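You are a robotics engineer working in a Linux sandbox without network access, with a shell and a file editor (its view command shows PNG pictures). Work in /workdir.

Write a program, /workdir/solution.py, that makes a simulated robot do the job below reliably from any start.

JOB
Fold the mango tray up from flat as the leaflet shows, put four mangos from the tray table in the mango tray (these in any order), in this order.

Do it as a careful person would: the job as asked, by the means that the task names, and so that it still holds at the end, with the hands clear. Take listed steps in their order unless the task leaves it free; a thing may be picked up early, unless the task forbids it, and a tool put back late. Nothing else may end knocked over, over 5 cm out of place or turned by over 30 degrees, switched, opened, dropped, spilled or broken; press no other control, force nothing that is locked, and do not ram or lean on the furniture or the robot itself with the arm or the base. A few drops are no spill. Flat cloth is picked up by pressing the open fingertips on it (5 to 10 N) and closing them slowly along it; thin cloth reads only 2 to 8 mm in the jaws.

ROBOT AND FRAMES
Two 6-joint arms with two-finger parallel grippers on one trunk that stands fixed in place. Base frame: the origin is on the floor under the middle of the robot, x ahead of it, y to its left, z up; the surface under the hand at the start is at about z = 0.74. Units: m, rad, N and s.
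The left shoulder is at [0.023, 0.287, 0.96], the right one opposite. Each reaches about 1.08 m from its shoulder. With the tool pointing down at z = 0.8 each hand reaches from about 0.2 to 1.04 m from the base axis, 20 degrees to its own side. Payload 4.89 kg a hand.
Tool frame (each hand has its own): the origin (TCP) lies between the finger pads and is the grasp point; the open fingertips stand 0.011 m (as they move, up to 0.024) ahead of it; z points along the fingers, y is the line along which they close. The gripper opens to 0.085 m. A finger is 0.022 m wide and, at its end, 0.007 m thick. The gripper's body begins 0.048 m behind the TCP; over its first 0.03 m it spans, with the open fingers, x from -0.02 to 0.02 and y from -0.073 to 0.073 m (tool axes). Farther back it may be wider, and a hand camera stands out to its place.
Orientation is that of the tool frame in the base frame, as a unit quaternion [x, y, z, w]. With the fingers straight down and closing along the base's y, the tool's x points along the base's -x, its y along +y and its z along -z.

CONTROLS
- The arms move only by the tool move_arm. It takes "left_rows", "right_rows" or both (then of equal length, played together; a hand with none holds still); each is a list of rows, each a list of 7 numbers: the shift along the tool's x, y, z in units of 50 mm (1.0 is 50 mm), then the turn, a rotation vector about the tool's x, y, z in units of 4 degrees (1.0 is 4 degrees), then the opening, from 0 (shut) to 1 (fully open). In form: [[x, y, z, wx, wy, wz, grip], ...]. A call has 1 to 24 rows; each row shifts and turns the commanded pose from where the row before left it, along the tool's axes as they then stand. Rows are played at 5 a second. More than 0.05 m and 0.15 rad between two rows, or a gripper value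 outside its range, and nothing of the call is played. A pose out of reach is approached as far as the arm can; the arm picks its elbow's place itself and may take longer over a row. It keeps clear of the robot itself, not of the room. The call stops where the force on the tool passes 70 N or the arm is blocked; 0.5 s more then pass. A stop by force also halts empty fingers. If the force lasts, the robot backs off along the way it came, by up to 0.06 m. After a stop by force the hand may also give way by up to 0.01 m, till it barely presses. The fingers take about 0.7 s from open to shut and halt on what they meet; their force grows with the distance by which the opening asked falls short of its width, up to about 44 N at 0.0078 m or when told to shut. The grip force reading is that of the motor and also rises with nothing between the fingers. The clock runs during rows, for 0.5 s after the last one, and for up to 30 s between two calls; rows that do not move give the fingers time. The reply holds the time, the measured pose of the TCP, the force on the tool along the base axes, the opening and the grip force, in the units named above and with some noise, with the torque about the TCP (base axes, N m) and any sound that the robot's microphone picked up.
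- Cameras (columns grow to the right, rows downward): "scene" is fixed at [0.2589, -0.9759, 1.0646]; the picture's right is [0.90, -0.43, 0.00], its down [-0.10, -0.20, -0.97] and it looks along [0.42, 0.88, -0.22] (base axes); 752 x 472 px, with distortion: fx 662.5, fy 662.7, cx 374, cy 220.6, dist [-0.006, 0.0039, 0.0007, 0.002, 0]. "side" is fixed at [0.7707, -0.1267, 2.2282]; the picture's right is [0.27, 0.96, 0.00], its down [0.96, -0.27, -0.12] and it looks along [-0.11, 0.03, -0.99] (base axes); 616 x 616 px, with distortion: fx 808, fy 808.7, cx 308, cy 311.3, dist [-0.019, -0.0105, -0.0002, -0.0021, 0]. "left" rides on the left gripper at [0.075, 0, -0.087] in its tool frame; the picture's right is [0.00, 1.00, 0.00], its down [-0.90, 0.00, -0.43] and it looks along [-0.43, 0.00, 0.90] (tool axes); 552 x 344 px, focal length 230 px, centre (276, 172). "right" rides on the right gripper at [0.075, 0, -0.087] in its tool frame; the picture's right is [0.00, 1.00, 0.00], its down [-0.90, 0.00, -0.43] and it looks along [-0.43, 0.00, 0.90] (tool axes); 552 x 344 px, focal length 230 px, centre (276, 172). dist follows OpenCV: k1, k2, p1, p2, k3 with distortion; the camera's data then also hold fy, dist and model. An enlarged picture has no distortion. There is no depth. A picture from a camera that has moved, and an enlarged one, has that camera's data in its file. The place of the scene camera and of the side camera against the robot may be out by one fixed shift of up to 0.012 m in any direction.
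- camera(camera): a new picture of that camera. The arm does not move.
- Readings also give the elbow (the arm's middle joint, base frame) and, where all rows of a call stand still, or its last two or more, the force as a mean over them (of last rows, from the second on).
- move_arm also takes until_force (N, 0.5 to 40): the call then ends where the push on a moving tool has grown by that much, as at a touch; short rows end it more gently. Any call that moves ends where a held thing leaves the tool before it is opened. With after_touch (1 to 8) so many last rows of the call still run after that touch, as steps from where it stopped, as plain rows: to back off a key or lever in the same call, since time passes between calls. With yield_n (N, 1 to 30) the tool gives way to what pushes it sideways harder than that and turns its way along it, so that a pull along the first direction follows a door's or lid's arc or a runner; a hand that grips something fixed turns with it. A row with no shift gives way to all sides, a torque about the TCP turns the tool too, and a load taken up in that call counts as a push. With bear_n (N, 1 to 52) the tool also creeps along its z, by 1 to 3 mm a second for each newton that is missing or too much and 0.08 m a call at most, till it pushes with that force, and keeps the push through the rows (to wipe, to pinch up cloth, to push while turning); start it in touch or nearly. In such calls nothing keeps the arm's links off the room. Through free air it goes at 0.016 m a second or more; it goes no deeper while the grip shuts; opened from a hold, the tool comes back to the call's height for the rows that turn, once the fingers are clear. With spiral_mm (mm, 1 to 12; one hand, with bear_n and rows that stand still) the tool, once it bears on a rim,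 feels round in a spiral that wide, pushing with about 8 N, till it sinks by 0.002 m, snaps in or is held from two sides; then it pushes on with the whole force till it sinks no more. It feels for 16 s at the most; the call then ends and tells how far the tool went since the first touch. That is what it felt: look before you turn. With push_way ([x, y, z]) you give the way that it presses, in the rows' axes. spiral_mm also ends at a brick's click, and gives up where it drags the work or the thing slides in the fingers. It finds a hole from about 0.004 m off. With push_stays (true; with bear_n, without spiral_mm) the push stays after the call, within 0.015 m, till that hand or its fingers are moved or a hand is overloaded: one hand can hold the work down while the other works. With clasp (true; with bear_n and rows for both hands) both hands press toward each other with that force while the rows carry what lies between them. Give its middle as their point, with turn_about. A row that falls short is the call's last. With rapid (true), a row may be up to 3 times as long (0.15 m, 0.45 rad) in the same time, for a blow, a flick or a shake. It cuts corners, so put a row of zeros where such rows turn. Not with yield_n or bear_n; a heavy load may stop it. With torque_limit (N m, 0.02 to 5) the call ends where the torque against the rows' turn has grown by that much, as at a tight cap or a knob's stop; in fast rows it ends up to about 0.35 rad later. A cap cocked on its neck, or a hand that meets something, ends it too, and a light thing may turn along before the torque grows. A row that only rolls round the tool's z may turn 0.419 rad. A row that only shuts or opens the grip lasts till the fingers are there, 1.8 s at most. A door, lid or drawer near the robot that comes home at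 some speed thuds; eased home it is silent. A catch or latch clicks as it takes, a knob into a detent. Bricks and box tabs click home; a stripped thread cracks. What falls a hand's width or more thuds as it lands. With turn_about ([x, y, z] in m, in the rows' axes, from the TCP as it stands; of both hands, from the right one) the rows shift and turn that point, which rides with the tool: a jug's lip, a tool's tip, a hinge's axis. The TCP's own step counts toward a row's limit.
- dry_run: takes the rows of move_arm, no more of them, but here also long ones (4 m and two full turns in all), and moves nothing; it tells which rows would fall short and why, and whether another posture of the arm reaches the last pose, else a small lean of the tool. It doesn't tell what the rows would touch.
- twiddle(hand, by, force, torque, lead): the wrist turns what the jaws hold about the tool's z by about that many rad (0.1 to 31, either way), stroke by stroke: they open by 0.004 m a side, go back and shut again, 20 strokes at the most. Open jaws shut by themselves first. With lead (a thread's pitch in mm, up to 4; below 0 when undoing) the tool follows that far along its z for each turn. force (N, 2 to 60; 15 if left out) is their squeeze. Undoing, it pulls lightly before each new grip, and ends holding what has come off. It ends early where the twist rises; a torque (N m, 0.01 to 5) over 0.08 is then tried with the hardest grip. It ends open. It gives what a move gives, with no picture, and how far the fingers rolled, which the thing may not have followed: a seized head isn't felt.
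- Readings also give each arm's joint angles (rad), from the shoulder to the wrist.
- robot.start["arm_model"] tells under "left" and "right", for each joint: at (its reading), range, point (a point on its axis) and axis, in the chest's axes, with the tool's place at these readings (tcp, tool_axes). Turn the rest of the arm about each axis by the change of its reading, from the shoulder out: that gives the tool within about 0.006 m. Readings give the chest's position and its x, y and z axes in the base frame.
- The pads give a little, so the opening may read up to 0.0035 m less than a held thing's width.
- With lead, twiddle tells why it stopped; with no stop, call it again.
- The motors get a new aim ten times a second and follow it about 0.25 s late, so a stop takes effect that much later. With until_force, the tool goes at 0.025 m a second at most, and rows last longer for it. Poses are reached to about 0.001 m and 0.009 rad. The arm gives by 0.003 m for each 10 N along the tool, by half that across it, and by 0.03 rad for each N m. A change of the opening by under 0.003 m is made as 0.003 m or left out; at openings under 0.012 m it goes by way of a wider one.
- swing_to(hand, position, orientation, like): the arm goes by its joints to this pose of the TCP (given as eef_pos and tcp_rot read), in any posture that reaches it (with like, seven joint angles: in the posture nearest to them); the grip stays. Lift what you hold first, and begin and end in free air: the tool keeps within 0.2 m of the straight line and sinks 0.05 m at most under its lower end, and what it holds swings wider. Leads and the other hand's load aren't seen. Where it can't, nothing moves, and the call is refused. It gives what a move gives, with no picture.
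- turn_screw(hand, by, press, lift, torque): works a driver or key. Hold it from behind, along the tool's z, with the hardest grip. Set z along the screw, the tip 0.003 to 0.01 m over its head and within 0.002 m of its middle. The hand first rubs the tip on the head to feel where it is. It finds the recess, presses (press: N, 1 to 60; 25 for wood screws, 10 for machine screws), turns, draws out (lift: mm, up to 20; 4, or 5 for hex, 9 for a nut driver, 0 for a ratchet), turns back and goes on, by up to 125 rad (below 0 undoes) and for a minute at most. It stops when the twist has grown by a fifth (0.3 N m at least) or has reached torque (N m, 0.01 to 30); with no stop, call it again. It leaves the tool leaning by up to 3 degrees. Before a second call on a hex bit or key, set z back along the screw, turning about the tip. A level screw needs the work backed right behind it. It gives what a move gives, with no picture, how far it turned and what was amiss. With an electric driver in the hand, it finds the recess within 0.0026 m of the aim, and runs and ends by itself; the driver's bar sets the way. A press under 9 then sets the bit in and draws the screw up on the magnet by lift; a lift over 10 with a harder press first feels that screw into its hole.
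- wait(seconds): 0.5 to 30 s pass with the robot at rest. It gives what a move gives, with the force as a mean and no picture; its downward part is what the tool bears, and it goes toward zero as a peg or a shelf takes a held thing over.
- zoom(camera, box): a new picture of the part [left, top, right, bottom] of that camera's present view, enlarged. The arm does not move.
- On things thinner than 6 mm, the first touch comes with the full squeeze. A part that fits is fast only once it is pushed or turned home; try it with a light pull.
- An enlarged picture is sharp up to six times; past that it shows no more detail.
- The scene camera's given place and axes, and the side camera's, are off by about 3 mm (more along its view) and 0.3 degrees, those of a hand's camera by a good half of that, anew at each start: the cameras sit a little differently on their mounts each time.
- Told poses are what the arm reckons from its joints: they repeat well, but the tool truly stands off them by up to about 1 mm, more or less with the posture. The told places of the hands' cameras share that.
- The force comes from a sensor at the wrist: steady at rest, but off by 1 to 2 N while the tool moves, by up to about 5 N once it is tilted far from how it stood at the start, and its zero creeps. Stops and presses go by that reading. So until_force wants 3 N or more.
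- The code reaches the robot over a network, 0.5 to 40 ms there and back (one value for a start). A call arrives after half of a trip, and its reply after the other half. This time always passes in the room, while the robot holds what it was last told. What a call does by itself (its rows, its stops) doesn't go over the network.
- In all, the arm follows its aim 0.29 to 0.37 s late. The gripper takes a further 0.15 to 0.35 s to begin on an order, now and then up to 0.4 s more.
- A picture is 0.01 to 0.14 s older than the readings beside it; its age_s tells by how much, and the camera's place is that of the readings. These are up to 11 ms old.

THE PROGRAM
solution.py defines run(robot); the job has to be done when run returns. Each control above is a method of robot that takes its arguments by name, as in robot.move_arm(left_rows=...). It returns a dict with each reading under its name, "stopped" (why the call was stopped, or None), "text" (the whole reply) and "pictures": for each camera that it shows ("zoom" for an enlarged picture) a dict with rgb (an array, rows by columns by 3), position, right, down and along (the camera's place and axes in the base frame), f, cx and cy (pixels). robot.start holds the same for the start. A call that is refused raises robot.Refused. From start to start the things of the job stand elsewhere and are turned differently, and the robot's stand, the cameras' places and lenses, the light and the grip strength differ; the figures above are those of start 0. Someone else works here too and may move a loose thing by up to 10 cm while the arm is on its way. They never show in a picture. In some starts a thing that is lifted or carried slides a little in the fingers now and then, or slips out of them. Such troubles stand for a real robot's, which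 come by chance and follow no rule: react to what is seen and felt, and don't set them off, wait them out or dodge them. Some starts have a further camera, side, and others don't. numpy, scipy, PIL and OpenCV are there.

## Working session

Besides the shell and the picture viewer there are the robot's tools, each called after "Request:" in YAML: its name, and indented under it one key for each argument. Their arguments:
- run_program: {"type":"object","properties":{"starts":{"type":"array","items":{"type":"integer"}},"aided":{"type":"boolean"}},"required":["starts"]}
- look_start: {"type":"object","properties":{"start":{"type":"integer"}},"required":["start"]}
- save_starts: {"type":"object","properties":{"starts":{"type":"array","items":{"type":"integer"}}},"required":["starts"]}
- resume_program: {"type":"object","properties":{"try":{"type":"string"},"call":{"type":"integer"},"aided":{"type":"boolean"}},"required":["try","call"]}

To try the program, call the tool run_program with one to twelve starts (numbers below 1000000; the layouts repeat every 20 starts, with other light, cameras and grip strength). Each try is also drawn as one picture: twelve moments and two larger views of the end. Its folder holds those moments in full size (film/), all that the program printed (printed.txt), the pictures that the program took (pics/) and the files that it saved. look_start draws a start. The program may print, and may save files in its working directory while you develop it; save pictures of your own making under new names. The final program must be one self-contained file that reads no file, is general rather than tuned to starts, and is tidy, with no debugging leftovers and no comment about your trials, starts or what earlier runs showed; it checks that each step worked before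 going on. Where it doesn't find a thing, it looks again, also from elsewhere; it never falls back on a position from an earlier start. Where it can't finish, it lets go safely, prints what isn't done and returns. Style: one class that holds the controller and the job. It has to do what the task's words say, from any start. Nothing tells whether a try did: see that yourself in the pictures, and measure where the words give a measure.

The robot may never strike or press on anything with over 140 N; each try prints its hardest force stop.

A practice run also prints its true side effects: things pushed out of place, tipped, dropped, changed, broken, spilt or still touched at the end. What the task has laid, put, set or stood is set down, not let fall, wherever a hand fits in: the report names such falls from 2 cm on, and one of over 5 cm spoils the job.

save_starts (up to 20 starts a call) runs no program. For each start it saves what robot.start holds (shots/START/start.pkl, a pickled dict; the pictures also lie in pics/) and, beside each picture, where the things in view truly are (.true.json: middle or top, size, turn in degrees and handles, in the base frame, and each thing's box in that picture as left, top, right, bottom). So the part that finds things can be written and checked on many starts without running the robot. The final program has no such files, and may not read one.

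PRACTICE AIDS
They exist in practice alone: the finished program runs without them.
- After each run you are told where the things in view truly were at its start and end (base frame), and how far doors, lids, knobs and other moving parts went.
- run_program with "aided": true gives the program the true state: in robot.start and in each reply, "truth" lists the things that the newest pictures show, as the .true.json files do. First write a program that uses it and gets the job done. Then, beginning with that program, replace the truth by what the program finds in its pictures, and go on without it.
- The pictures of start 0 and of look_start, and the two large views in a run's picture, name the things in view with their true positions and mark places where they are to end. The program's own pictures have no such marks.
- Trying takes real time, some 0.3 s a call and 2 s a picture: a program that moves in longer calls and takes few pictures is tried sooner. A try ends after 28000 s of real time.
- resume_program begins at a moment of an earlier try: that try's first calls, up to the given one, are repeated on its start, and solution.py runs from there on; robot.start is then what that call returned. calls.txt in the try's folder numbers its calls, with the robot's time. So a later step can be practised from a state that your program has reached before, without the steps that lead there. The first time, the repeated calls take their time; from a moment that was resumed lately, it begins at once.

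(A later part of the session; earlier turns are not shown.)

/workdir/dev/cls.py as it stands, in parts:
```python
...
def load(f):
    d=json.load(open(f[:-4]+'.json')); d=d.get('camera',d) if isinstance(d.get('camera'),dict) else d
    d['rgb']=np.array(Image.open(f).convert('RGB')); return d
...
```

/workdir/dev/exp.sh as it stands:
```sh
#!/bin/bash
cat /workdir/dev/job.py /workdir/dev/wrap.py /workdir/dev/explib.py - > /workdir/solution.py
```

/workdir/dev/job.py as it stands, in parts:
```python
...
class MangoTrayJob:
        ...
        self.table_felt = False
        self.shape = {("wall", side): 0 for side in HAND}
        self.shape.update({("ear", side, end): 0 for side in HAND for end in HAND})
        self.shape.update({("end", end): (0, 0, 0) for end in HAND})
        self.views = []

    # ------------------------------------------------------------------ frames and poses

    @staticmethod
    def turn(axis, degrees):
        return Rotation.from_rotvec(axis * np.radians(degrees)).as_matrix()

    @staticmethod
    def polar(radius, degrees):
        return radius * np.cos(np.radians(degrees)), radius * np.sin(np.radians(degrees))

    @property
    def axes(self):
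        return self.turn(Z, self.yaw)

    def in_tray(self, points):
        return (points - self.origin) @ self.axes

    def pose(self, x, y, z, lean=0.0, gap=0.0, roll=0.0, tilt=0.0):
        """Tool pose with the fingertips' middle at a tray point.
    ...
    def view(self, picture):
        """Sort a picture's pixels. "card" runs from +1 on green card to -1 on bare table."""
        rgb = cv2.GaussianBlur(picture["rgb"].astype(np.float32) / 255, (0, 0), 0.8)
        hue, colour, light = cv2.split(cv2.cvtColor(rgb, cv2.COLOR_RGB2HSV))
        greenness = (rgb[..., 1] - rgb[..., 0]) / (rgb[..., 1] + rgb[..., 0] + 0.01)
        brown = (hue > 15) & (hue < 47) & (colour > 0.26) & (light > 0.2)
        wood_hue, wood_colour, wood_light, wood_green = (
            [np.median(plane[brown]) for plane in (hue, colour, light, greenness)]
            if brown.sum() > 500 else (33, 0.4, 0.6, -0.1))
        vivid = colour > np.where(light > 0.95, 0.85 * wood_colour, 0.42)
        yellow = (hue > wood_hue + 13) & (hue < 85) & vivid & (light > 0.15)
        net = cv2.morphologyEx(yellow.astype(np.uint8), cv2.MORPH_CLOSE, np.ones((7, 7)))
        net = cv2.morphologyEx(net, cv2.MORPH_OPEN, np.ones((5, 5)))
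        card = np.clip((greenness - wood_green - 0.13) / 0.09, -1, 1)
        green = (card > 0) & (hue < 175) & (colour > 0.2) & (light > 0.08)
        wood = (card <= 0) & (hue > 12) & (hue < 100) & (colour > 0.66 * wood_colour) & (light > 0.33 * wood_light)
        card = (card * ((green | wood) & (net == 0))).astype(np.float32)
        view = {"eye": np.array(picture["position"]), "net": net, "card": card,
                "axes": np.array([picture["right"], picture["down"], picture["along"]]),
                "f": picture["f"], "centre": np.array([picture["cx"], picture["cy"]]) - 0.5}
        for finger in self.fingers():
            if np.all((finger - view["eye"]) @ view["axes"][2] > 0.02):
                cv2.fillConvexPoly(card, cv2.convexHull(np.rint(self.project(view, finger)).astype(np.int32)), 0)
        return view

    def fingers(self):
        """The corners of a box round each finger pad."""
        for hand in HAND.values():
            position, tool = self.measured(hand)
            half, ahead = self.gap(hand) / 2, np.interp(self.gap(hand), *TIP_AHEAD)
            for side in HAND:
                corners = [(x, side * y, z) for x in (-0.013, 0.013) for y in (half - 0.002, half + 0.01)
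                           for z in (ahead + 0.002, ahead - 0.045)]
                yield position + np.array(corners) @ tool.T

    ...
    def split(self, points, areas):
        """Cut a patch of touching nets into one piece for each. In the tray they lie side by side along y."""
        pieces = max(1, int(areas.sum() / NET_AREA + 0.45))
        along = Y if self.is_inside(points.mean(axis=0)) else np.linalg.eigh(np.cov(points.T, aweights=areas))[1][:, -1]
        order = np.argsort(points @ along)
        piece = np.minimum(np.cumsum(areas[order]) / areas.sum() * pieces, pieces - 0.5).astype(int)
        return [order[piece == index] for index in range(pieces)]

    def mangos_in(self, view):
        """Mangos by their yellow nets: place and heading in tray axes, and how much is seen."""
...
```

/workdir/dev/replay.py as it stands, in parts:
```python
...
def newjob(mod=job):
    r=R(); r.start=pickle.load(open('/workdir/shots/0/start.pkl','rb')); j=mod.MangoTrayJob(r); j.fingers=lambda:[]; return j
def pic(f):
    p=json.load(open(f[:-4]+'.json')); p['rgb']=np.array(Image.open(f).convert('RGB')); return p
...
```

View /tmp/a.png

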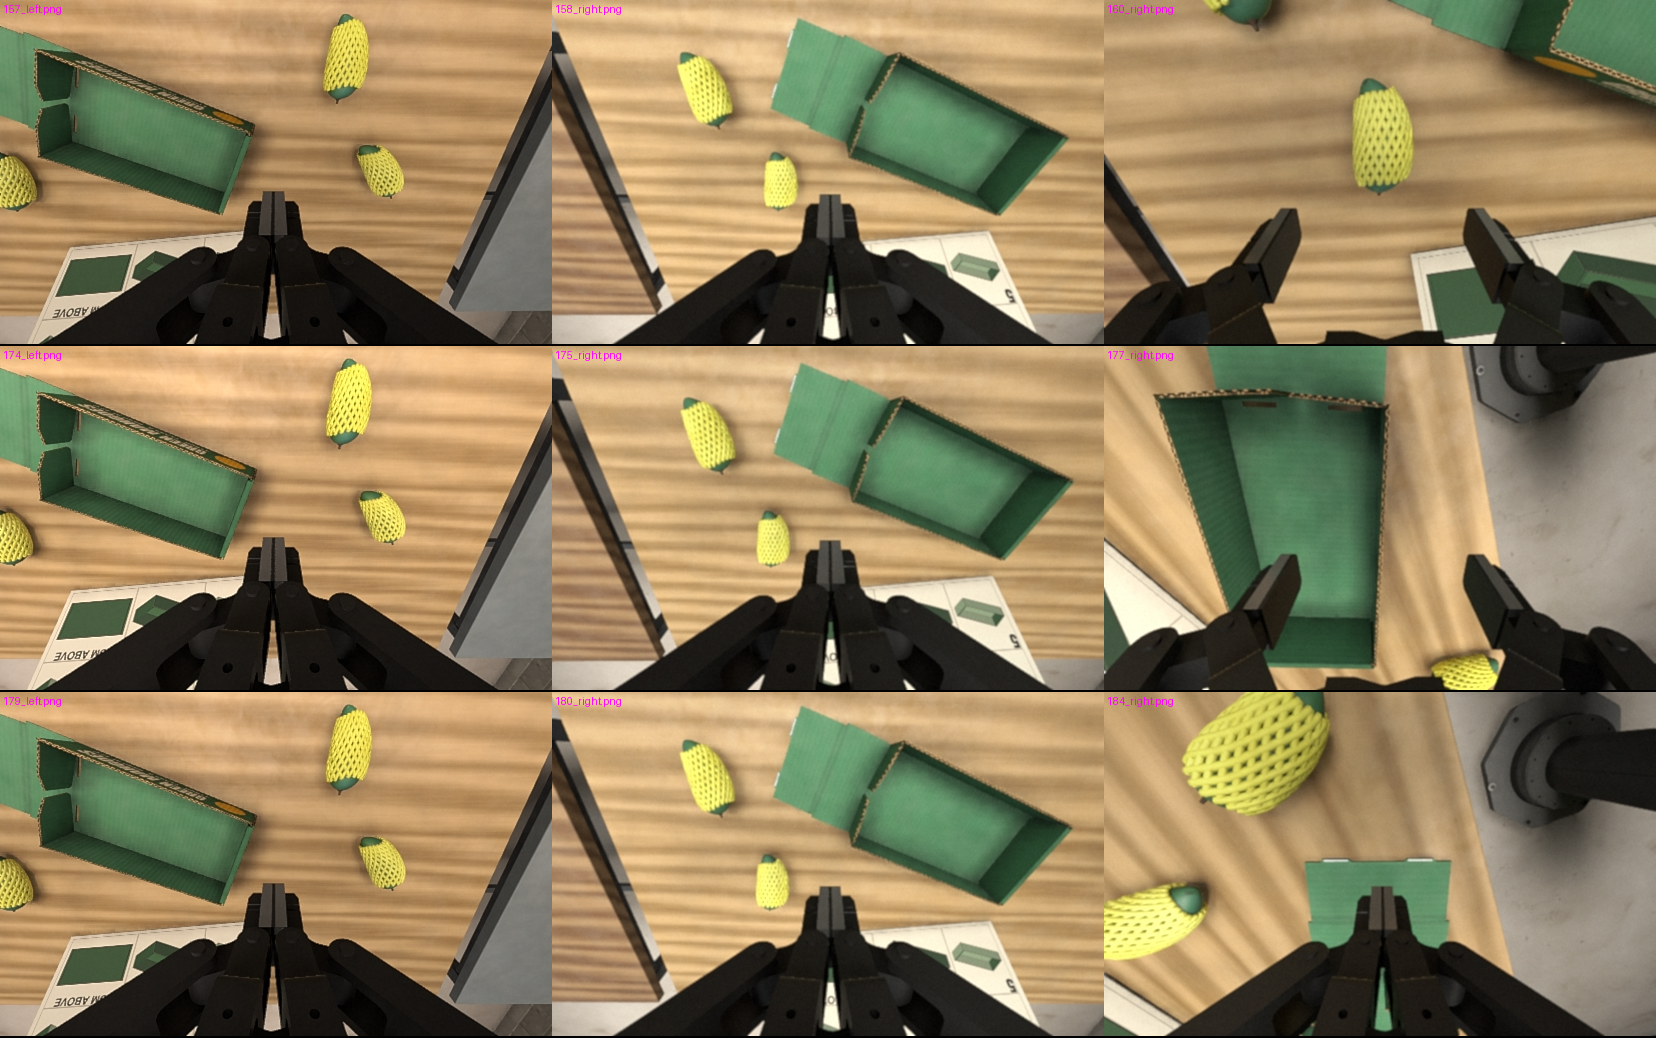

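```bash
cd /workdir; cat > dev/t_blobs.py <<'E'
import sys,glob,re,numpy as np,cv2,pickle
sys.path.insert(0,'dev')
from replay import *
from multiprocessing import Pool
cv2.setNumThreads(1)
J=newjob()
def blobs(f):
    try: p=pic(f)
    except Exception: return []
    if 'f' not in p: return []
    rgb = cv2.GaussianBlur(p["rgb"].astype(np.float32) / 255, (0, 0), 0.8)
    hue, colour, light = cv2.split(cv2.cvtColor(rgb, cv2.COLOR_RGB2HSV))
    brown = (hue > 15) & (hue < 47) & (colour > 0.26) & (light > 0.2)
    wh,wc,wl=[np.median(a[brown]) for a in (hue,colour,light)] if brown.sum()>500 else (33,.4,.6)
    vivid = colour > np.where(light > 0.95, 0.85 * wc, 0.42)
    yellow = (hue > wh + 13) & (hue < 85) & vivid & (light > 0.15)
    v=J.view(p)
    n,lab=cv2.connectedComponents(v['net'])
    out=[]
    for l in range(1,n):
        m=lab==l
        if m.sum()<60: continue
        px=np.argwhere(m)[:,::-1]
        rays = np.column_stack([(px - v["centre"]) / v["f"], np.ones(len(px))]) @ v["axes"]
        if rays[:,2].max()>-0.1: continue
        d=(0.766-v['eye'][2])/rays[:,2]
        a=((d/v['f'])**2/np.linalg.norm(rays,axis=1)).sum()/0.005
        if a<0.15: continue
        out.append(dict(f=f,box=(*px.min(0),*px.max(0)),n=m.sum(),seen=a,fill=yellow[m].mean(),dh=np.median(hue[m])-wh,sat=np.median(colour[m]),val=np.median(light[m])/wl,v90=np.percentile(light[m&yellow],90)/wl,vy=np.median(light[m&yellow])/wl))
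    return out
if __name__=='__main__':
    fs=sorted(glob.glob('runs/*/pics/*_left.png')+glob.glob('runs/*/pics/*_right.png'))
    with Pool(2) as P: r=sum(P.map(blobs,fs,chunksize=20),[])
    pickle.dump(r,open('/tmp/blobs.pkl','wb')); print(len(r))
E
time python dev/t_blobs.py; python - <<'E'
import pickle,numpy as np,cv2
r=pickle.load(open('/tmp/blobs.pkl','rb'))
img=np.full((620,1240,3),255,np.uint8)
for b in r:
    c=(0,0,255) if b['seen']<0.25 else (255,0,0)
    cv2.circle(img,(int(10+600*b['fill']),int(610-400*b['val'])),1,c,-1)
    cv2.circle(img,(int(630+600*b['fill']),int(610-400*b['vy'])),1,c,-1)
for k in range(0,16):
    y=int(610-40*k); cv2.line(img,(0,y),(1240,y),(220,220,220),1); cv2.putText(img,'%.1f'%(k/10),(0,y),0,0.4,(0,0,0))
for o in (10,630):
  for k in range(11):
    x=o+60*k; cv2.line(img,(x,0),(x,620),(220,220,220),1); cv2.putText(img,'%.1f'%(k/10),(x,12),0,0.4,(0,0,0))
cv2.imwrite('/tmp/a.png',img)
E
```

```text
7708
real	1m0.948s
user	1m27.580s
sys	0m9.603s
```

View /tmp/a.png

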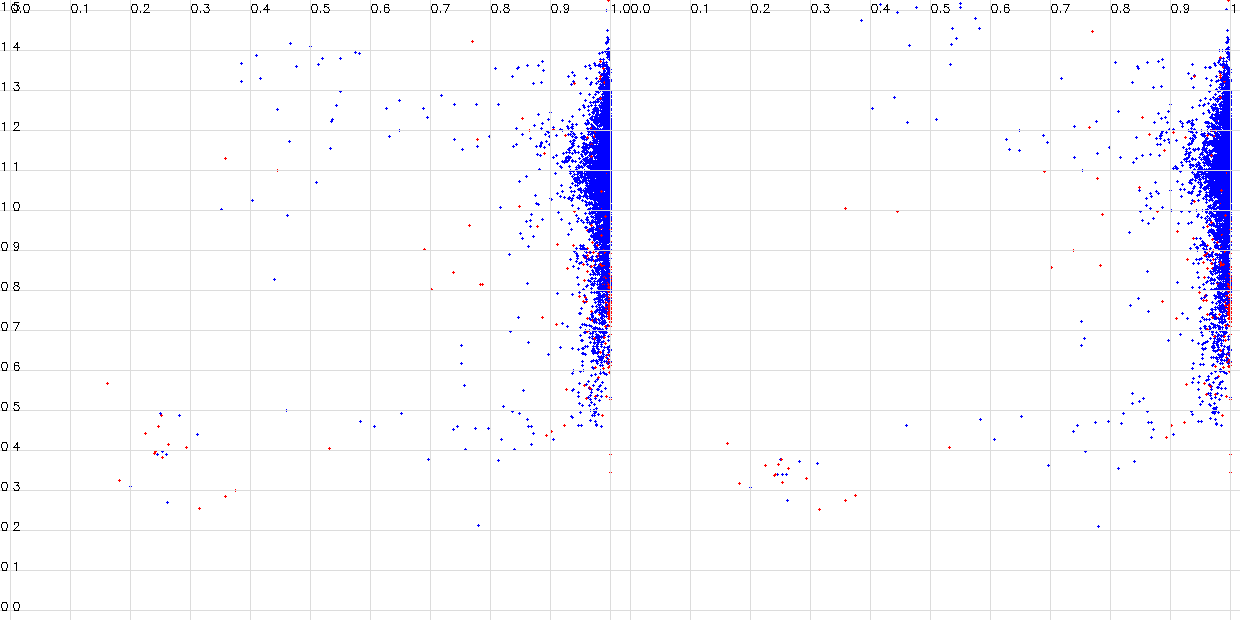

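```bash
cd /workdir; python - <<'E'
import pickle,numpy as np,cv2
r=[b for b in pickle.load(open('/tmp/blobs.pkl','rb')) if b['fill']<0.8 and b['seen']>0.2]
r.sort(key=lambda b:b['fill'])
print(len(r))
S=140;C=12
img=np.zeros((S*((len(r)+C-1)//C),S*C,3),np.uint8)
for i,b in enumerate(r):
    im=cv2.imread(b['f']); x0,y0,x1,y1=[int(v) for v in b['box']]
    cv2.rectangle(im,(x0,y0),(x1,y1),(255,0,255),1)
    h=max(x1-x0,y1-y0)//2+15; cx,cy=(x0+x1)//2,(y0+y1)//2
    P=cv2.copyMakeBorder(im,300,300,300,300,0)
    c=cv2.resize(P[cy+300-h:cy+300+h,cx+300-h:cx+300+h],(S,S),interpolation=cv2.INTER_AREA)
    cv2.putText(c,'%.2f v%.2f s%.2f'%(b['fill'],b['vy'],b['seen']),(1,11),0,0.4,(255,255,255))
    cv2.putText(c,b['f'].split('/')[1][:14]+' '+b['f'].split('/')[-1][:5],(1,S-4),0,0.36,(255,255,255))
    img[(i//C)*S:(i//C+1)*S,(i%C)*S:(i%C+1)*S]=c
cv2.imwrite('/tmp/a.png',img)
E
```

```text
62
```

View /tmp/a.png

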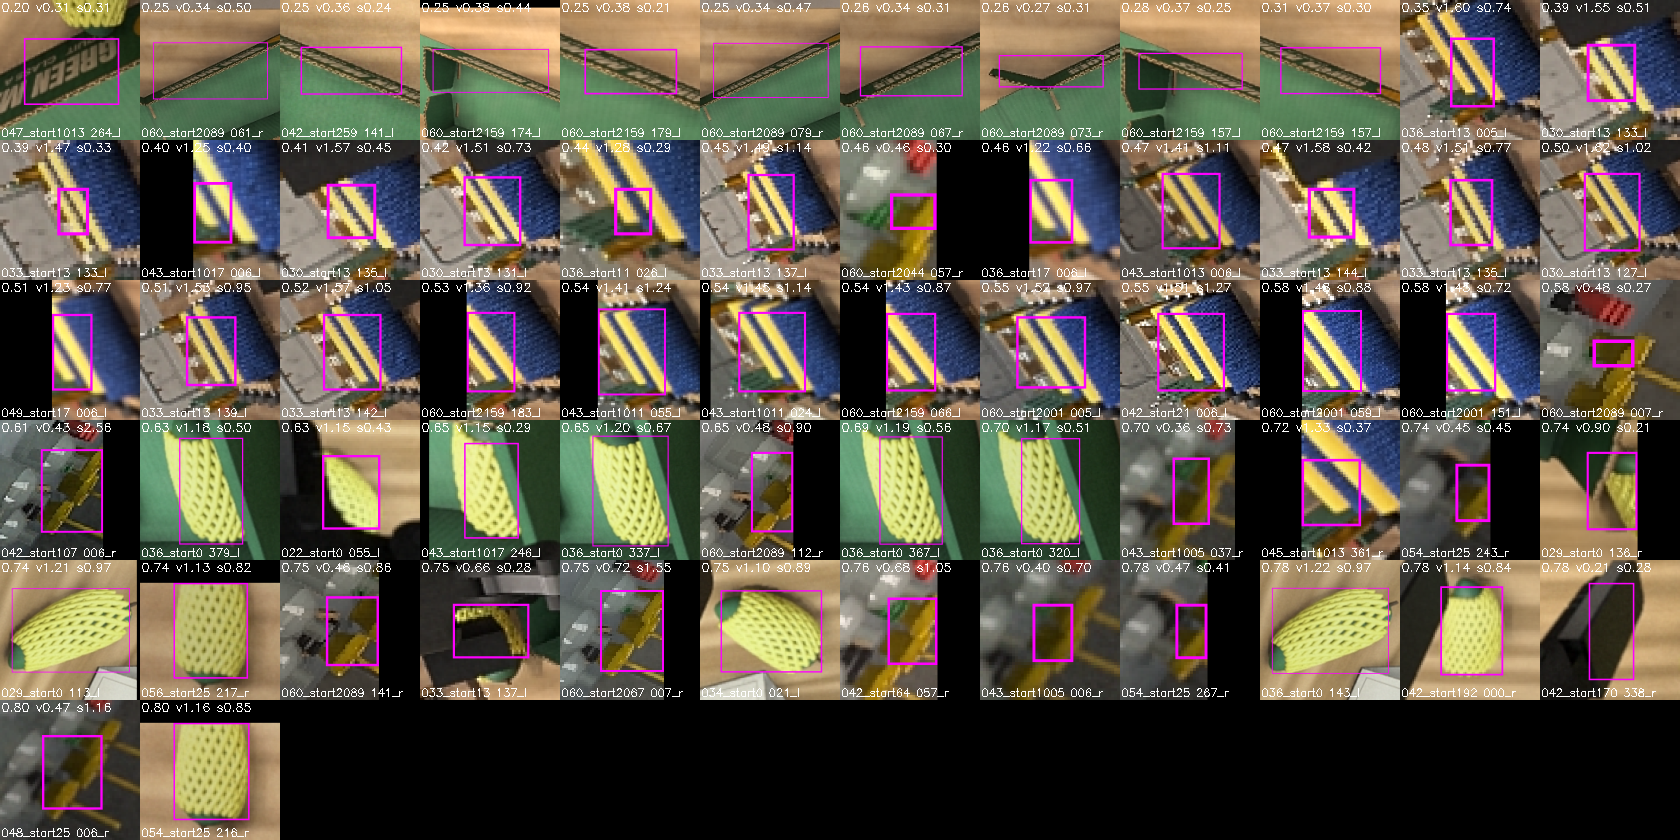

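```bash
cd /workdir; python - <<'E'
import pickle,numpy as np,cv2
r=[b for b in pickle.load(open('/tmp/blobs.pkl','rb')) if b['fill']>=0.8 and b['val']<0.52 and b['seen']>0.15]
r.sort(key=lambda b:b['val'])
print(len(r)); r=r[:60]
S=140;C=12
img=np.zeros((S*((len(r)+C-1)//C),S*C,3),np.uint8)
for i,b in enumerate(r):
    im=cv2.imread(b['f']); x0,y0,x1,y1=[int(v) for v in b['box']]
    cv2.rectangle(im,(x0,y0),(x1,y1),(255,0,255),1)
    h=max(x1-x0,y1-y0)//2+15; cx,cy=(x0+x1)//2,(y0+y1)//2
    P=cv2.copyMakeBorder(im,300,300,300,300,0)
    c=cv2.resize(P[cy+300-h:cy+300+h,cx+300-h:cx+300+h],(S,S),interpolation=cv2.INTER_AREA)
    cv2.putText(c,'%.2f v%.2f s%.2f'%(b['fill'],b['val'],b['seen']),(1,11),0,0.4,(255,255,255))
    cv2.putText(c,b['f'].split('/')[1][:14]+' '+b['f'].split('/')[-1][:5],(1,S-4),0,0.36,(255,255,255))
    img[(i//C)*S:(i//C+1)*S,(i%C)*S:(i%C+1)*S]=c
cv2.imwrite('/tmp/a.png',img)
E
```

```text
44
```

View /tmp/a.png

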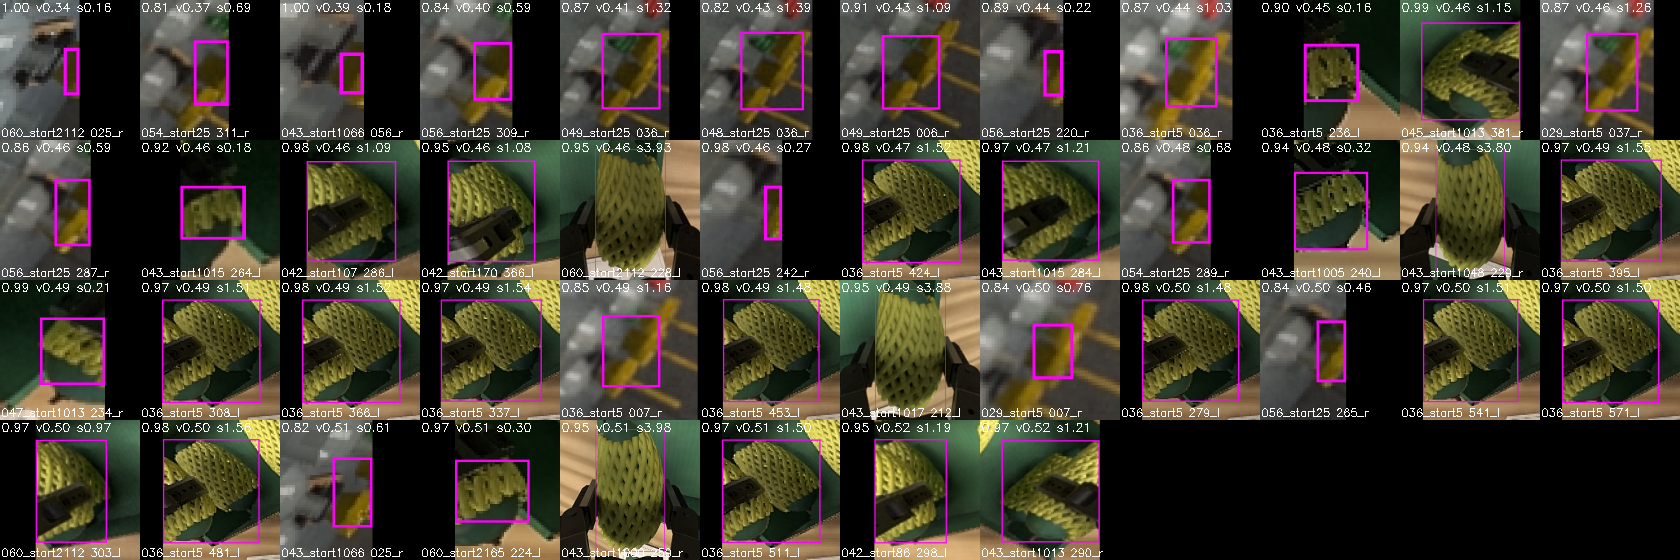

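```bash
cd /workdir; python - <<'E'
s=open('dev/job.py').read()
old='''        view = {"eye": np.array(picture["position"]), "net": net, "card": card,
'''
new='''        view = {"eye": np.array(picture["position"]), "card": card,
                "net": self.solid_patches(net, yellow & (light > 0.27 * wood_light)),
'''
assert old in s
s=s.replace(old,new)
old='''    def fingers(self):
'''
new='''    @staticmethod
    def solid_patches(mask, sure):
        """The patches of a mask that are well filled with sure pixels, unlike the print on the tray's walls."""
        _, labels = cv2.connectedComponents(mask)
        solid = np.bincount(labels.ravel(), sure.ravel()) > 0.45 * np.bincount(labels.ravel())
        return mask * solid[labels]

    def fingers(self):
'''
s=s.replace(old,new,1)
open('dev/job.py','w').write(s)
E
cat > dev/t_cmp.py <<'E'
import sys,glob,re,numpy as np,cv2,pickle
sys.path.insert(0,'dev')
from replay import *
import job_v6
from multiprocessing import Pool
cv2.setNumThreads(1)
A,B=newjob(job_v6),newjob()
def one(f):
    try: p=pic(f)
    except Exception: return None
    if 'f' not in p: return None
    a,b=A.mangos_in(A.view(p)),B.mangos_in(B.view(p))
    lost=[m for m in a if not any(np.allclose(m['at'],n['at']) for n in b)]
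    new=[m for m in b if not any(np.allclose(m['at'],n['at']) for n in a)]
    return f,len(a),lost,new
if __name__=='__main__':
    fs=sorted(glob.glob('runs/*/pics/*_left.png')+glob.glob('runs/*/pics/*_right.png'))
    with Pool(2) as P: r=[x for x in P.map(one,fs,chunksize=20) if x]
    print('sightings',sum(x[1] for x in r))
    for f,n,lost,new in r:
        if lost or new: print(f,[(np.round(m['at'],2).tolist(),round(m['seen'],2)) for m in lost],len(new))
E
time python dev/t_cmp.py
```

```text
sightings 9219
runs/042_start170/pics/338_right.png [([-0.03, -0.62], np.float64(0.28))] 0
runs/047_start1013/pics/264_left.png [([-0.07, -0.01], np.float64(0.31))] 0
runs/060_start2089/pics/061_right.png [([-0.05, -0.05], np.float64(0.5))] 0
runs/060_start2089/pics/067_right.png [([-0.03, -0.09], np.float64(0.31))] 0
runs/060_start2089/pics/073_right.png [([-0.01, -0.15], np.float64(0.31))] 0
runs/060_start2089/pics/079_right.png [([-0.05, -0.04], np.float64(0.47))] 0
runs/060_start2159/pics/157_left.png [([-0.0, 0.01], np.float64(0.25)), ([0.05, 0.13], np.float64(0.3))] 0
runs/060_start2159/pics/174_left.png [([0.01, 0.05], np.float64(0.44))] 0
real	1m26.535s
user	2m2.921s
sys	0m25.947s
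```

```bash
cd /workdir; cat > dev/t_track.py <<'E'
import sys,glob,re,numpy as np,cv2
sys.path.insert(0,'dev')
from replay import *
J=newjob(); J.is_inside=lambda at:False
for d in sys.argv[1:]:
    fs=[f for f in sorted(glob.glob(d+'/pics/*.png')) if re.search(r'_(left|right)\.png',f)]
    known=[]; out=[]
    for f in fs:
        p=pic(f)
        if p['position'][2]<1.0: continue
        for m in J.mangos_in(J.view(p)):
            if not 0.85<m['seen']<1.2 or m['range']>0.62: continue
            at=m['at']+J.origin[:2]
            k=[x for x in known if np.linalg.norm(x[0]-at)<0.02]
            if k: k[0][2]=f.split('/')[-1][:3]
            else: known.append([at,f.split('/')[-1][:3],f.split('/')[-1][:3]])
    print(d.split('/')[-1],' '.join('(%.2f,%.2f)%s-%s'%(*k[0],k[1],k[2]) for k in known))
E
python dev/t_track.py runs/060_* runs/043_*
```

```text
060_start2001 (0.50,0.42)000-226 (0.53,-0.36)000-207 (0.69,0.40)002-185 (0.69,-0.37)003-262 (0.63,0.13)206-282 (0.55,-0.05)226-282 (0.60,0.07)247-282 (0.61,0.09)261-281 (0.57,-0.06)273-273 (0.58,0.01)281-282
060_start2023 (0.63,0.39)000-209 (0.91,0.34)000-000 (0.60,-0.39)000-285 (0.70,0.15)229-306 (0.68,-0.05)250-306 (0.69,0.08)271-272 (0.70,0.10)284-306 (0.68,0.02)305-306
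060_start2044 (0.74,0.32)000-002 (0.69,-0.30)000-246 (0.52,0.44)002-266 (0.53,-0.34)003-301 (0.77,0.34)021-226 (0.60,0.16)245-321 (0.68,-0.02)266-321 (0.63,0.09)286-320 (0.61,0.11)300-321 (0.65,0.03)320-321
060_start2067 (0.53,0.34)000-198 (0.54,-0.36)000-220 (0.73,-0.38)000-275 (0.81,0.33)002-239 (0.58,0.08)219-295 (0.66,-0.10)239-295 (0.62,0.02)260-264 (0.61,0.04)274-295 (0.63,-0.05)294-295
060_start2089 (0.55,0.37)000-275 (0.71,0.31)000-235 (0.61,-0.44)000-310 (0.84,-0.36)000-256 (0.58,0.09)255-330 (0.67,-0.09)275-330 (0.61,0.02)295-300 (0.60,0.05)309-330 (0.63,-0.04)329-330
060_start2112 (0.59,0.48)000-002 (0.81,0.52)000-215 (0.65,-0.31)000-292 (0.87,-0.22)003-237 (0.57,0.52)021-257 (0.69,0.25)236-311 (0.73,0.05)257-311 (0.70,0.17)277-282 (0.69,0.20)291-311 (0.74,0.03)303-303 (0.72,0.12)310-311
060_start2136 (0.53,-0.43)000-238 (0.73,-0.43)000-259 (0.53,0.26)002-002 (0.75,0.35)002-292 (0.46,0.30)021-217 (0.59,0.05)237-312 (0.61,-0.15)258-313 (0.60,-0.09)278-312 (0.60,0.07)305-313 (0.60,-0.02)312-312 (0.60,0.01)313-313 (0.60,-0.05)313-313 (0.61,-0.11)313-313
060_start2159 (0.59,0.39)000-237 (0.78,0.48)000-278 (0.64,-0.30)000-313 (0.80,-0.20)000-158 (0.83,-0.22)175-259 (0.75,0.18)258-333 (0.68,-0.00)278-333 (0.73,0.11)298-299 (0.67,-0.02)312-312 (0.74,0.13)312-333 (0.72,0.19)324-324 (0.70,0.05)332-333
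060_start2165 (0.56,0.42)000-189 (0.58,-0.32)000-267 (0.77,0.48)002-233 (0.78,-0.31)003-213 (0.67,0.16)212-288 (0.76,-0.02)233-287 (0.70,0.10)252-287 (0.69,0.12)266-288 (0.73,0.04)287-287
060_start2182 (0.63,-0.21)000-224 (0.65,0.41)000-070 (0.85,0.37)000-002 (0.92,-0.24)000-022 (0.88,0.38)021-305 (0.95,-0.26)041-326 (0.63,0.42)089-359 (0.62,-0.25)240-285 (0.77,-0.04)305-380 (0.75,0.15)325-380 (0.76,0.01)345-380 (0.76,0.17)371-371 (0.75,0.08)379-380
060_start2217 (0.66,0.29)000-244 (0.93,0.20)000-203 (0.65,-0.46)000-279 (0.84,-0.45)003-224 (0.77,0.02)223-299 (0.73,-0.17)244-300 (0.75,-0.06)264-268 (0.76,-0.02)278-300 (0.77,0.04)279-300 (0.74,-0.19)290-290 (0.74,-0.10)299-300
060_start2234 (0.70,0.30)000-002 (0.45,-0.31)000-261 (0.61,-0.35)000-177 (0.46,0.43)002-314 (0.73,0.32)021-240 (0.60,-0.38)194-281 (0.60,0.12)260-335 (0.62,-0.07)280-335 (0.61,-0.01)300-335 (0.61,0.15)327-327 (0.60,0.06)334-335
043_start1000 (0.53,0.36)000-300 (0.69,0.28)000-226 (0.53,-0.45)000-248 (0.77,-0.46)003-268 (0.58,0.02)247-321 (0.61,-0.17)267-321 (0.59,-0.11)286-321 (0.59,0.04)313-313 (0.58,-0.05)320-321
043_start1002 (0.66,0.41)000-355 (0.63,-0.21)000-219 (0.92,-0.23)000-022 (0.84,0.37)002-002 (0.88,0.40)021-301 (0.95,-0.23)041-282 (0.63,-0.25)236-322 (0.78,-0.04)301-376 (0.76,0.16)321-376 (0.77,0.02)342-376 (0.76,0.09)375-376
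043_start1005 (0.56,0.42)000-113 (0.78,0.48)000-249 (0.58,-0.32)000-284 (0.78,-0.31)000-229 (0.67,0.16)228-305 (0.75,-0.02)249-305 (0.70,0.10)269-275 (0.69,0.12)283-305 (0.77,-0.05)295-295 (0.72,0.04)304-305
043_start1011 (0.52,0.29)000-002 (0.72,-0.31)000-224 (0.53,-0.41)003-265 (0.53,0.33)021-244 (0.78,0.35)223-298 (0.53,-0.14)244-320 (0.58,0.05)264-320 (0.55,-0.08)284-320 (0.56,-0.01)319-320
043_start1013 (0.55,0.26)000-202 (0.54,-0.45)000-223 (0.73,-0.43)000-244 (0.76,0.35)002-277 (0.63,0.02)222-298 (0.54,-0.15)243-299 (0.56,-0.10)263-299 (0.63,0.05)278-299 (0.60,-0.03)298-299
043_start1015 (0.53,0.37)000-307 (0.49,-0.47)000-274 (0.69,-0.39)000-077 (0.46,0.25)002-002 (0.46,0.30)021-232 (0.70,-0.42)096-253 (0.49,0.03)252-328 (0.57,-0.16)273-328 (0.54,-0.10)293-328 (0.52,-0.03)327-328
043_start1017 (0.66,0.30)000-241 (0.93,0.20)000-200 (0.65,-0.46)000-277 (0.84,-0.45)003-222 (0.76,0.03)221-297 (0.73,-0.17)241-297 (0.75,-0.04)262-297 (0.75,-0.02)276-296 (0.74,-0.19)287-287 (0.74,-0.11)296-297
043_start1018 (0.59,0.37)000-308 (0.79,0.22)000-263 (0.57,-0.38)000-003 (0.78,-0.42)000-022 (0.55,-0.50)022-285 (0.83,-0.43)041-244 (0.69,-0.23)263-339 (0.71,-0.03)284-339 (0.69,-0.17)304-339 (0.71,-0.01)330-330 (0.70,-0.10)338-339
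043_start1030 (0.76,0.16)000-219 (0.44,-0.47)000-240 (0.61,-0.49)000-003 (0.44,0.30)002-294 (0.58,-0.51)022-261 (0.56,-0.04)239-315 (0.59,-0.24)260-315 (0.58,-0.17)280-315 (0.57,-0.11)314-315
043_start1034 (0.70,0.30)000-002 (0.61,-0.35)000-263 (0.46,0.43)002-296 (0.45,-0.31)003-243 (0.73,0.33)021-222 (0.60,0.13)242-318 (0.62,-0.07)262-318 (0.61,-0.01)283-318 (0.60,0.06)317-318
043_start1048 (0.66,0.29)000-237 (0.81,0.32)000-292 (0.60,-0.42)000-003 (0.88,-0.50)003-258 (0.57,-0.49)022-217 (0.68,-0.22)237-312 (0.69,-0.02)257-312 (0.68,-0.16)278-312 (0.69,-0.08)311-312
043_start1066 (0.60,0.47)000-002 (0.89,0.36)000-000 (0.55,-0.31)000-297 (0.72,-0.29)003-242 (0.59,0.50)021-262 (0.62,0.22)241-317 (0.66,0.02)262-317 (0.63,0.15)282-287 (0.63,0.17)296-317 (0.68,0.00)308-308 (0.64,0.09)316-317
```

```bash
cd /workdir; cp dev/job.py dev/job_v7.py; cp dev/job.py solution.py; python -m py_compile solution.py && md5sum solution.py
```

```text
5ea76c0048c2cac5962182aeb3f0e8f9  solution.py
```

Request:
run_program:
  starts: [300020,417326,52348,690010,73451,888893,91235,123458,246809,555559,640003,35797]

```text
start 300020: the program ran to its end; ended at 414 s after 260 calls; force stops 0; side effects: none; picture: runs/061_start300020/film.png
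truly, at the start (base frame, m): mango tray middle [0.588, -0.069, 0.741], turned -82.0 degrees; mango middle [0.523, -0.443, 0.765], turned -27.0 degrees; mango tray inside top [0.592, -0.069, 0.743], turned -82.0 degrees; mango middle [0.756, -0.453, 0.765], turned -27.0 degrees; mango middle [0.686, 0.275, 0.765], turned 43.0 degrees; mango middle [0.528, 0.361, 0.765], turned -14.0 degrees; mango tray right wall top middle [0.619, -0.288, 0.741], turned to 0.0 degrees (shut 90.0, open 0.0); mango tray right outer wall middle [0.614, -0.251, 0.741], turned to 0.0 degrees (shut 90.0, open 0.0); mango tray right inner wall middle [0.625, -0.325, 0.741], turned to 0.0 degrees (shut 90.0, open 0.0); mango tray right front ear middle [0.505, -0.263, 0.741], turned to 0.0 degrees (shut 90.0, open 0.0); mango tray right back ear middle [0.722, -0.232, 0.741], turned to 0.0 degrees (shut 90.0, open 0.0); mango tray front wall middle [0.478, -0.085, 0.741], turned to 0.0 degrees (shut 90.0, open 0.0); mango tray left outer wall middle [0.563, 0.112, 0.741], turned to 0.0 degrees (shut 90.0, open 0.0); mango tray left wall top middle [0.557, 0.149, 0.741], turned to 0.0 degrees (shut 90.0, open 0.0); mango tray left inner wall middle [0.552, 0.186, 0.741], turned to 0.0 degrees (shut 90.0, open 0.0); mango tray left front ear middle [0.454, 0.093, 0.741], turned to 0.0 degrees (shut 90.0, open 0.0)
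truly, at the end (base frame, m): mango tray middle [0.592, -0.068, 0.741], turned -81.0 degrees; mango middle [0.57, 0.038, 0.769], turned 13.0 degrees; mango tray inside top [0.596, -0.067, 0.743], turned -81.0 degrees; mango middle [0.603, -0.178, 0.769], turned 10.0 degrees; mango middle [0.6, -0.118, 0.769], turned 9.0 degrees; mango middle [0.584, -0.041, 0.768], turned 11.0 degrees; mango tray left wall top middle [0.568, 0.075, 0.811], turned to 87.4 degrees (shut 90.0, open 0.0); mango tray right wall top middle [0.616, -0.211, 0.811], turned to 87.0 degrees (shut 90.0, open 0.0); mango tray left inner wall middle [0.569, 0.072, 0.777], turned to 92.0 degrees (shut 90.0, open 0.0); mango tray left outer wall middle [0.568, 0.079, 0.776], turned to 89.6 degrees (shut 90.0, open 0.0); mango tray right front ear middle [0.574, -0.218, 0.775], turned to 89.6 degrees (shut 90.0, open 0.0); mango tray left front ear middle [0.527, 0.068, 0.775], turned to 89.6 degrees (shut 90.0, open 0.0); mango tray right inner wall middle [0.615, -0.207, 0.777], turned to 92.4 degrees (shut 90.0, open 0.0); mango tray right outer wall middle [0.616, -0.214, 0.776], turned to 89.6 degrees (shut 90.0, open 0.0); mango tray left back ear middle [0.61, 0.082, 0.775], turned to 89.6 degrees (shut 90.0, open 0.0); mango tray right back ear middle [0.657, -0.204, 0.775], turned to 89.6 degrees (shut 90.0, open 0.0)
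truly, parts that move: mango tray right wall top turns from 90 (shut) to 0 (open) degrees: 0 at the start, -0.3 to 88 on the way, 87 at the end; mango tray right outer wall turns from 90 (shut) to 0 (open) degrees: 0 at the start, -0.3 to 90.5 on the way, 89.6 at the end; mango tray right inner wall turns from 90 (shut) to 0 (open) degrees: 0 at the start, 0 to 138.5 on the way, 92.4 at the end; mango tray right front ear turns from 90 (shut) to 0 (open) degrees: 0 at the start, -78.8 to 90.1 on the way, 89.6 at the end; mango tray right back ear turns from 90 (shut) to 0 (open) degrees: 0 at the start, -78.7 to 90.1 on the way, 89.6 at the end; mango tray front wall turns from 90 (shut) to 0 (open) degrees: 0 at the start, 0 to 162.1 on the way, 89.3 at the end; mango tray left outer wall turns from 90 (shut) to 0 (open) degrees: 0 at the start, 0 to 90.4 on the way, 89.6 at the end; mango tray left wall top turns from 90 (shut) to 0 (open) degrees: 0 at the start, -0.2 to 89.5 on the way, 87.4 at the end
The tray is folded and holds four mangos.

start 417326: the program ran to its end; ended at 439 s after 276 calls; force stops 0; side effects: none; picture: runs/061_start417326/film.png
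truly, at the start (base frame, m): mango tray middle [0.634, 0.116, 0.741], turned 103.0 degrees; mango middle [0.88, 0.356, 0.765], turned -12.0 degrees; mango tray inside top [0.63, 0.115, 0.743], turned 103.0 degrees; mango middle [0.722, -0.289, 0.765], turned -10.0 degrees; mango middle [0.593, 0.468, 0.765], turned 21.0 degrees; mango middle [0.554, -0.312, 0.765], turned 47.0 degrees; mango tray right front ear middle [0.702, 0.315, 0.741], turned to 0.0 degrees (shut 90.0, open 0.0); mango tray right inner wall middle [0.578, 0.368, 0.741], turned to 0.0 degrees (shut 90.0, open 0.0); mango tray right wall top middle [0.586, 0.331, 0.741], turned to 0.0 degrees (shut 90.0, open 0.0); mango tray right outer wall middle [0.594, 0.295, 0.741], turned to 0.0 degrees (shut 90.0, open 0.0); mango tray left inner wall middle [0.69, -0.136, 0.741], turned to 0.0 degrees (shut 90.0, open 0.0); mango tray left wall top middle [0.682, -0.1, 0.741], turned to 0.0 degrees (shut 90.0, open 0.0); mango tray left outer wall middle [0.674, -0.063, 0.741], turned to 0.0 degrees (shut 90.0, open 0.0); mango tray left back ear middle [0.566, -0.083, 0.741], turned to 0.0 degrees (shut 90.0, open 0.0); mango tray right back ear middle [0.488, 0.268, 0.741], turned to 0.0 degrees (shut 90.0, open 0.0); mango tray front wall middle [0.742, 0.14, 0.741], turned to 0.0 degrees (shut 90.0, open 0.0)
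truly, at the end (base frame, m): mango tray middle [0.638, 0.119, 0.741], turned 101.0 degrees; mango middle [0.628, 0.169, 0.769], turned 12.0 degrees; mango tray inside top [0.634, 0.118, 0.743], turned 101.0 degrees; mango middle [0.612, 0.224, 0.768], turned 20.0 degrees; mango middle [0.658, 0.011, 0.769], turned 11.0 degrees; mango middle [0.639, 0.087, 0.768], turned 13.0 degrees; mango tray right wall top middle [0.609, 0.261, 0.811], turned to 90.2 degrees (shut 90.0, open 0.0); mango tray left wall top middle [0.667, -0.023, 0.811], turned to 86.0 degrees (shut 90.0, open 0.0); mango tray right inner wall middle [0.61, 0.257, 0.776], turned to 89.2 degrees (shut 90.0, open 0.0); mango tray right outer wall middle [0.608, 0.264, 0.776], turned to 89.6 degrees (shut 90.0, open 0.0); mango tray right back ear middle [0.568, 0.253, 0.775], turned to 89.6 degrees (shut 90.0, open 0.0); mango tray left back ear middle [0.626, -0.032, 0.775], turned to 89.6 degrees (shut 90.0, open 0.0); mango tray right front ear middle [0.65, 0.269, 0.775], turned to 89.6 degrees (shut 90.0, open 0.0); mango tray left inner wall middle [0.666, -0.02, 0.777], turned to 93.3 degrees (shut 90.0, open 0.0); mango tray left outer wall middle [0.667, -0.027, 0.776], turned to 89.6 degrees (shut 90.0, open 0.0); mango tray left front ear middle [0.708, -0.015, 0.775], turned to 89.6 degrees (shut 90.0, open 0.0)
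truly, parts that move: mango tray right front ear turns from 90 (shut) to 0 (open) degrees: 0 at the start, -78.6 to 90 on the way, 89.6 at the end; mango tray right inner wall turns from 90 (shut) to 0 (open) degrees: 0 at the start, 0 to 125.6 on the way, 89.2 at the end; mango tray right wall top turns from 90 (shut) to 0 (open) degrees: 0 at the start, -0.3 to 92 on the way, 90.2 at the end; mango tray right outer wall turns from 90 (shut) to 0 (open) degrees: 0 at the start, 0 to 90.4 on the way, 89.6 at the end; mango tray left inner wall turns from 90 (shut) to 0 (open) degrees: 0 at the start, 0 to 138.1 on the way, 93.3 at the end; mango tray left wall top turns from 90 (shut) to 0 (open) degrees: 0 at the start, -0.3 to 87.1 on the way, 86 at the end; mango tray left outer wall turns from 90 (shut) to 0 (open) degrees: 0 at the start, 0 to 90.5 on the way, 89.6 at the end; mango tray left back ear turns from 90 (shut) to 0 (open) degrees: 0 at the start, -76.4 to 90.1 on the way, 89.6 at the end
The tray is folded and holds four mangos.

start 52348: the program ran to its end; ended at 462 s after 283 calls; force stops 0; side effects: none; picture: runs/061_start52348/film.png
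truly, at the start (base frame, m): mango tray middle [0.675, -0.115, 0.741], turned 87.0 degrees; mango middle [0.873, -0.498, 0.765], turned -7.0 degrees; mango tray inside top [0.671, -0.115, 0.743], turned 87.0 degrees; mango middle [0.649, 0.292, 0.765], turned 5.0 degrees; mango middle [0.597, -0.426, 0.765], turned 26.0 degrees; mango middle [0.799, 0.321, 0.765], turned -32.0 degrees; mango tray right back ear middle [0.574, 0.07, 0.742], turned to 0.0 degrees (shut 90.0, open 0.0); mango tray right wall top middle [0.685, 0.106, 0.742], turned to 0.0 degrees (shut 90.0, open 0.0); mango tray right outer wall middle [0.683, 0.068, 0.742], turned to 0.0 degrees (shut 90.0, open 0.0); mango tray right inner wall middle [0.687, 0.143, 0.742], turned to 0.0 degrees (shut 90.0, open 0.0); mango tray left back ear middle [0.557, -0.29, 0.742], turned to 0.1 degrees (shut 90.0, open 0.0); mango tray left wall top middle [0.665, -0.336, 0.742], turned to 0.0 degrees (shut 90.0, open 0.0); mango tray left outer wall middle [0.667, -0.298, 0.742], turned to 0.0 degrees (shut 90.0, open 0.0); mango tray left inner wall middle [0.663, -0.373, 0.742], turned to 0.0 degrees (shut 90.0, open 0.0); mango tray back wall middle [0.564, -0.11, 0.741], turned to 0.0 degrees (shut 90.0, open 0.0); mango tray left front ear middle [0.776, -0.3, 0.741], turned to 0.0 degrees (shut 90.0, open 0.0)
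truly, at the end (base frame, m): mango tray middle [0.676, -0.114, 0.741], turned 86.0 degrees; mango middle [0.664, -0.223, 0.769], turned -4.0 degrees; mango tray inside top [0.672, -0.114, 0.743], turned 86.0 degrees; mango middle [0.682, -0.005, 0.769], turned -3.0 degrees; mango middle [0.673, -0.164, 0.769], turned -3.0 degrees; mango middle [0.675, -0.083, 0.768], turned -6.0 degrees; mango tray left wall top middle [0.666, -0.259, 0.811], turned to 89.1 degrees (shut 90.0, open 0.0); mango tray right wall top middle [0.686, 0.031, 0.811], turned to 88.4 degrees (shut 90.0, open 0.0); mango tray left inner wall middle [0.666, -0.255, 0.777], turned to 90.3 degrees (shut 90.0, open 0.0); mango tray left back ear middle [0.624, -0.256, 0.775], turned to 89.6 degrees (shut 90.0, open 0.0); mango tray right back ear middle [0.644, 0.034, 0.775], turned to 89.6 degrees (shut 90.0, open 0.0); mango tray left outer wall middle [0.666, -0.262, 0.776], turned to 89.6 degrees (shut 90.0, open 0.0); mango tray right inner wall middle [0.686, 0.027, 0.777], turned to 91.0 degrees (shut 90.0, open 0.0); mango tray right outer wall middle [0.686, 0.034, 0.776], turned to 89.6 degrees (shut 90.0, open 0.0); mango tray left front ear middle [0.708, -0.262, 0.775], turned to 89.6 degrees (shut 90.0, open 0.0); mango tray right front ear middle [0.728, 0.028, 0.775], turned to 89.6 degrees (shut 90.0, open 0.0)
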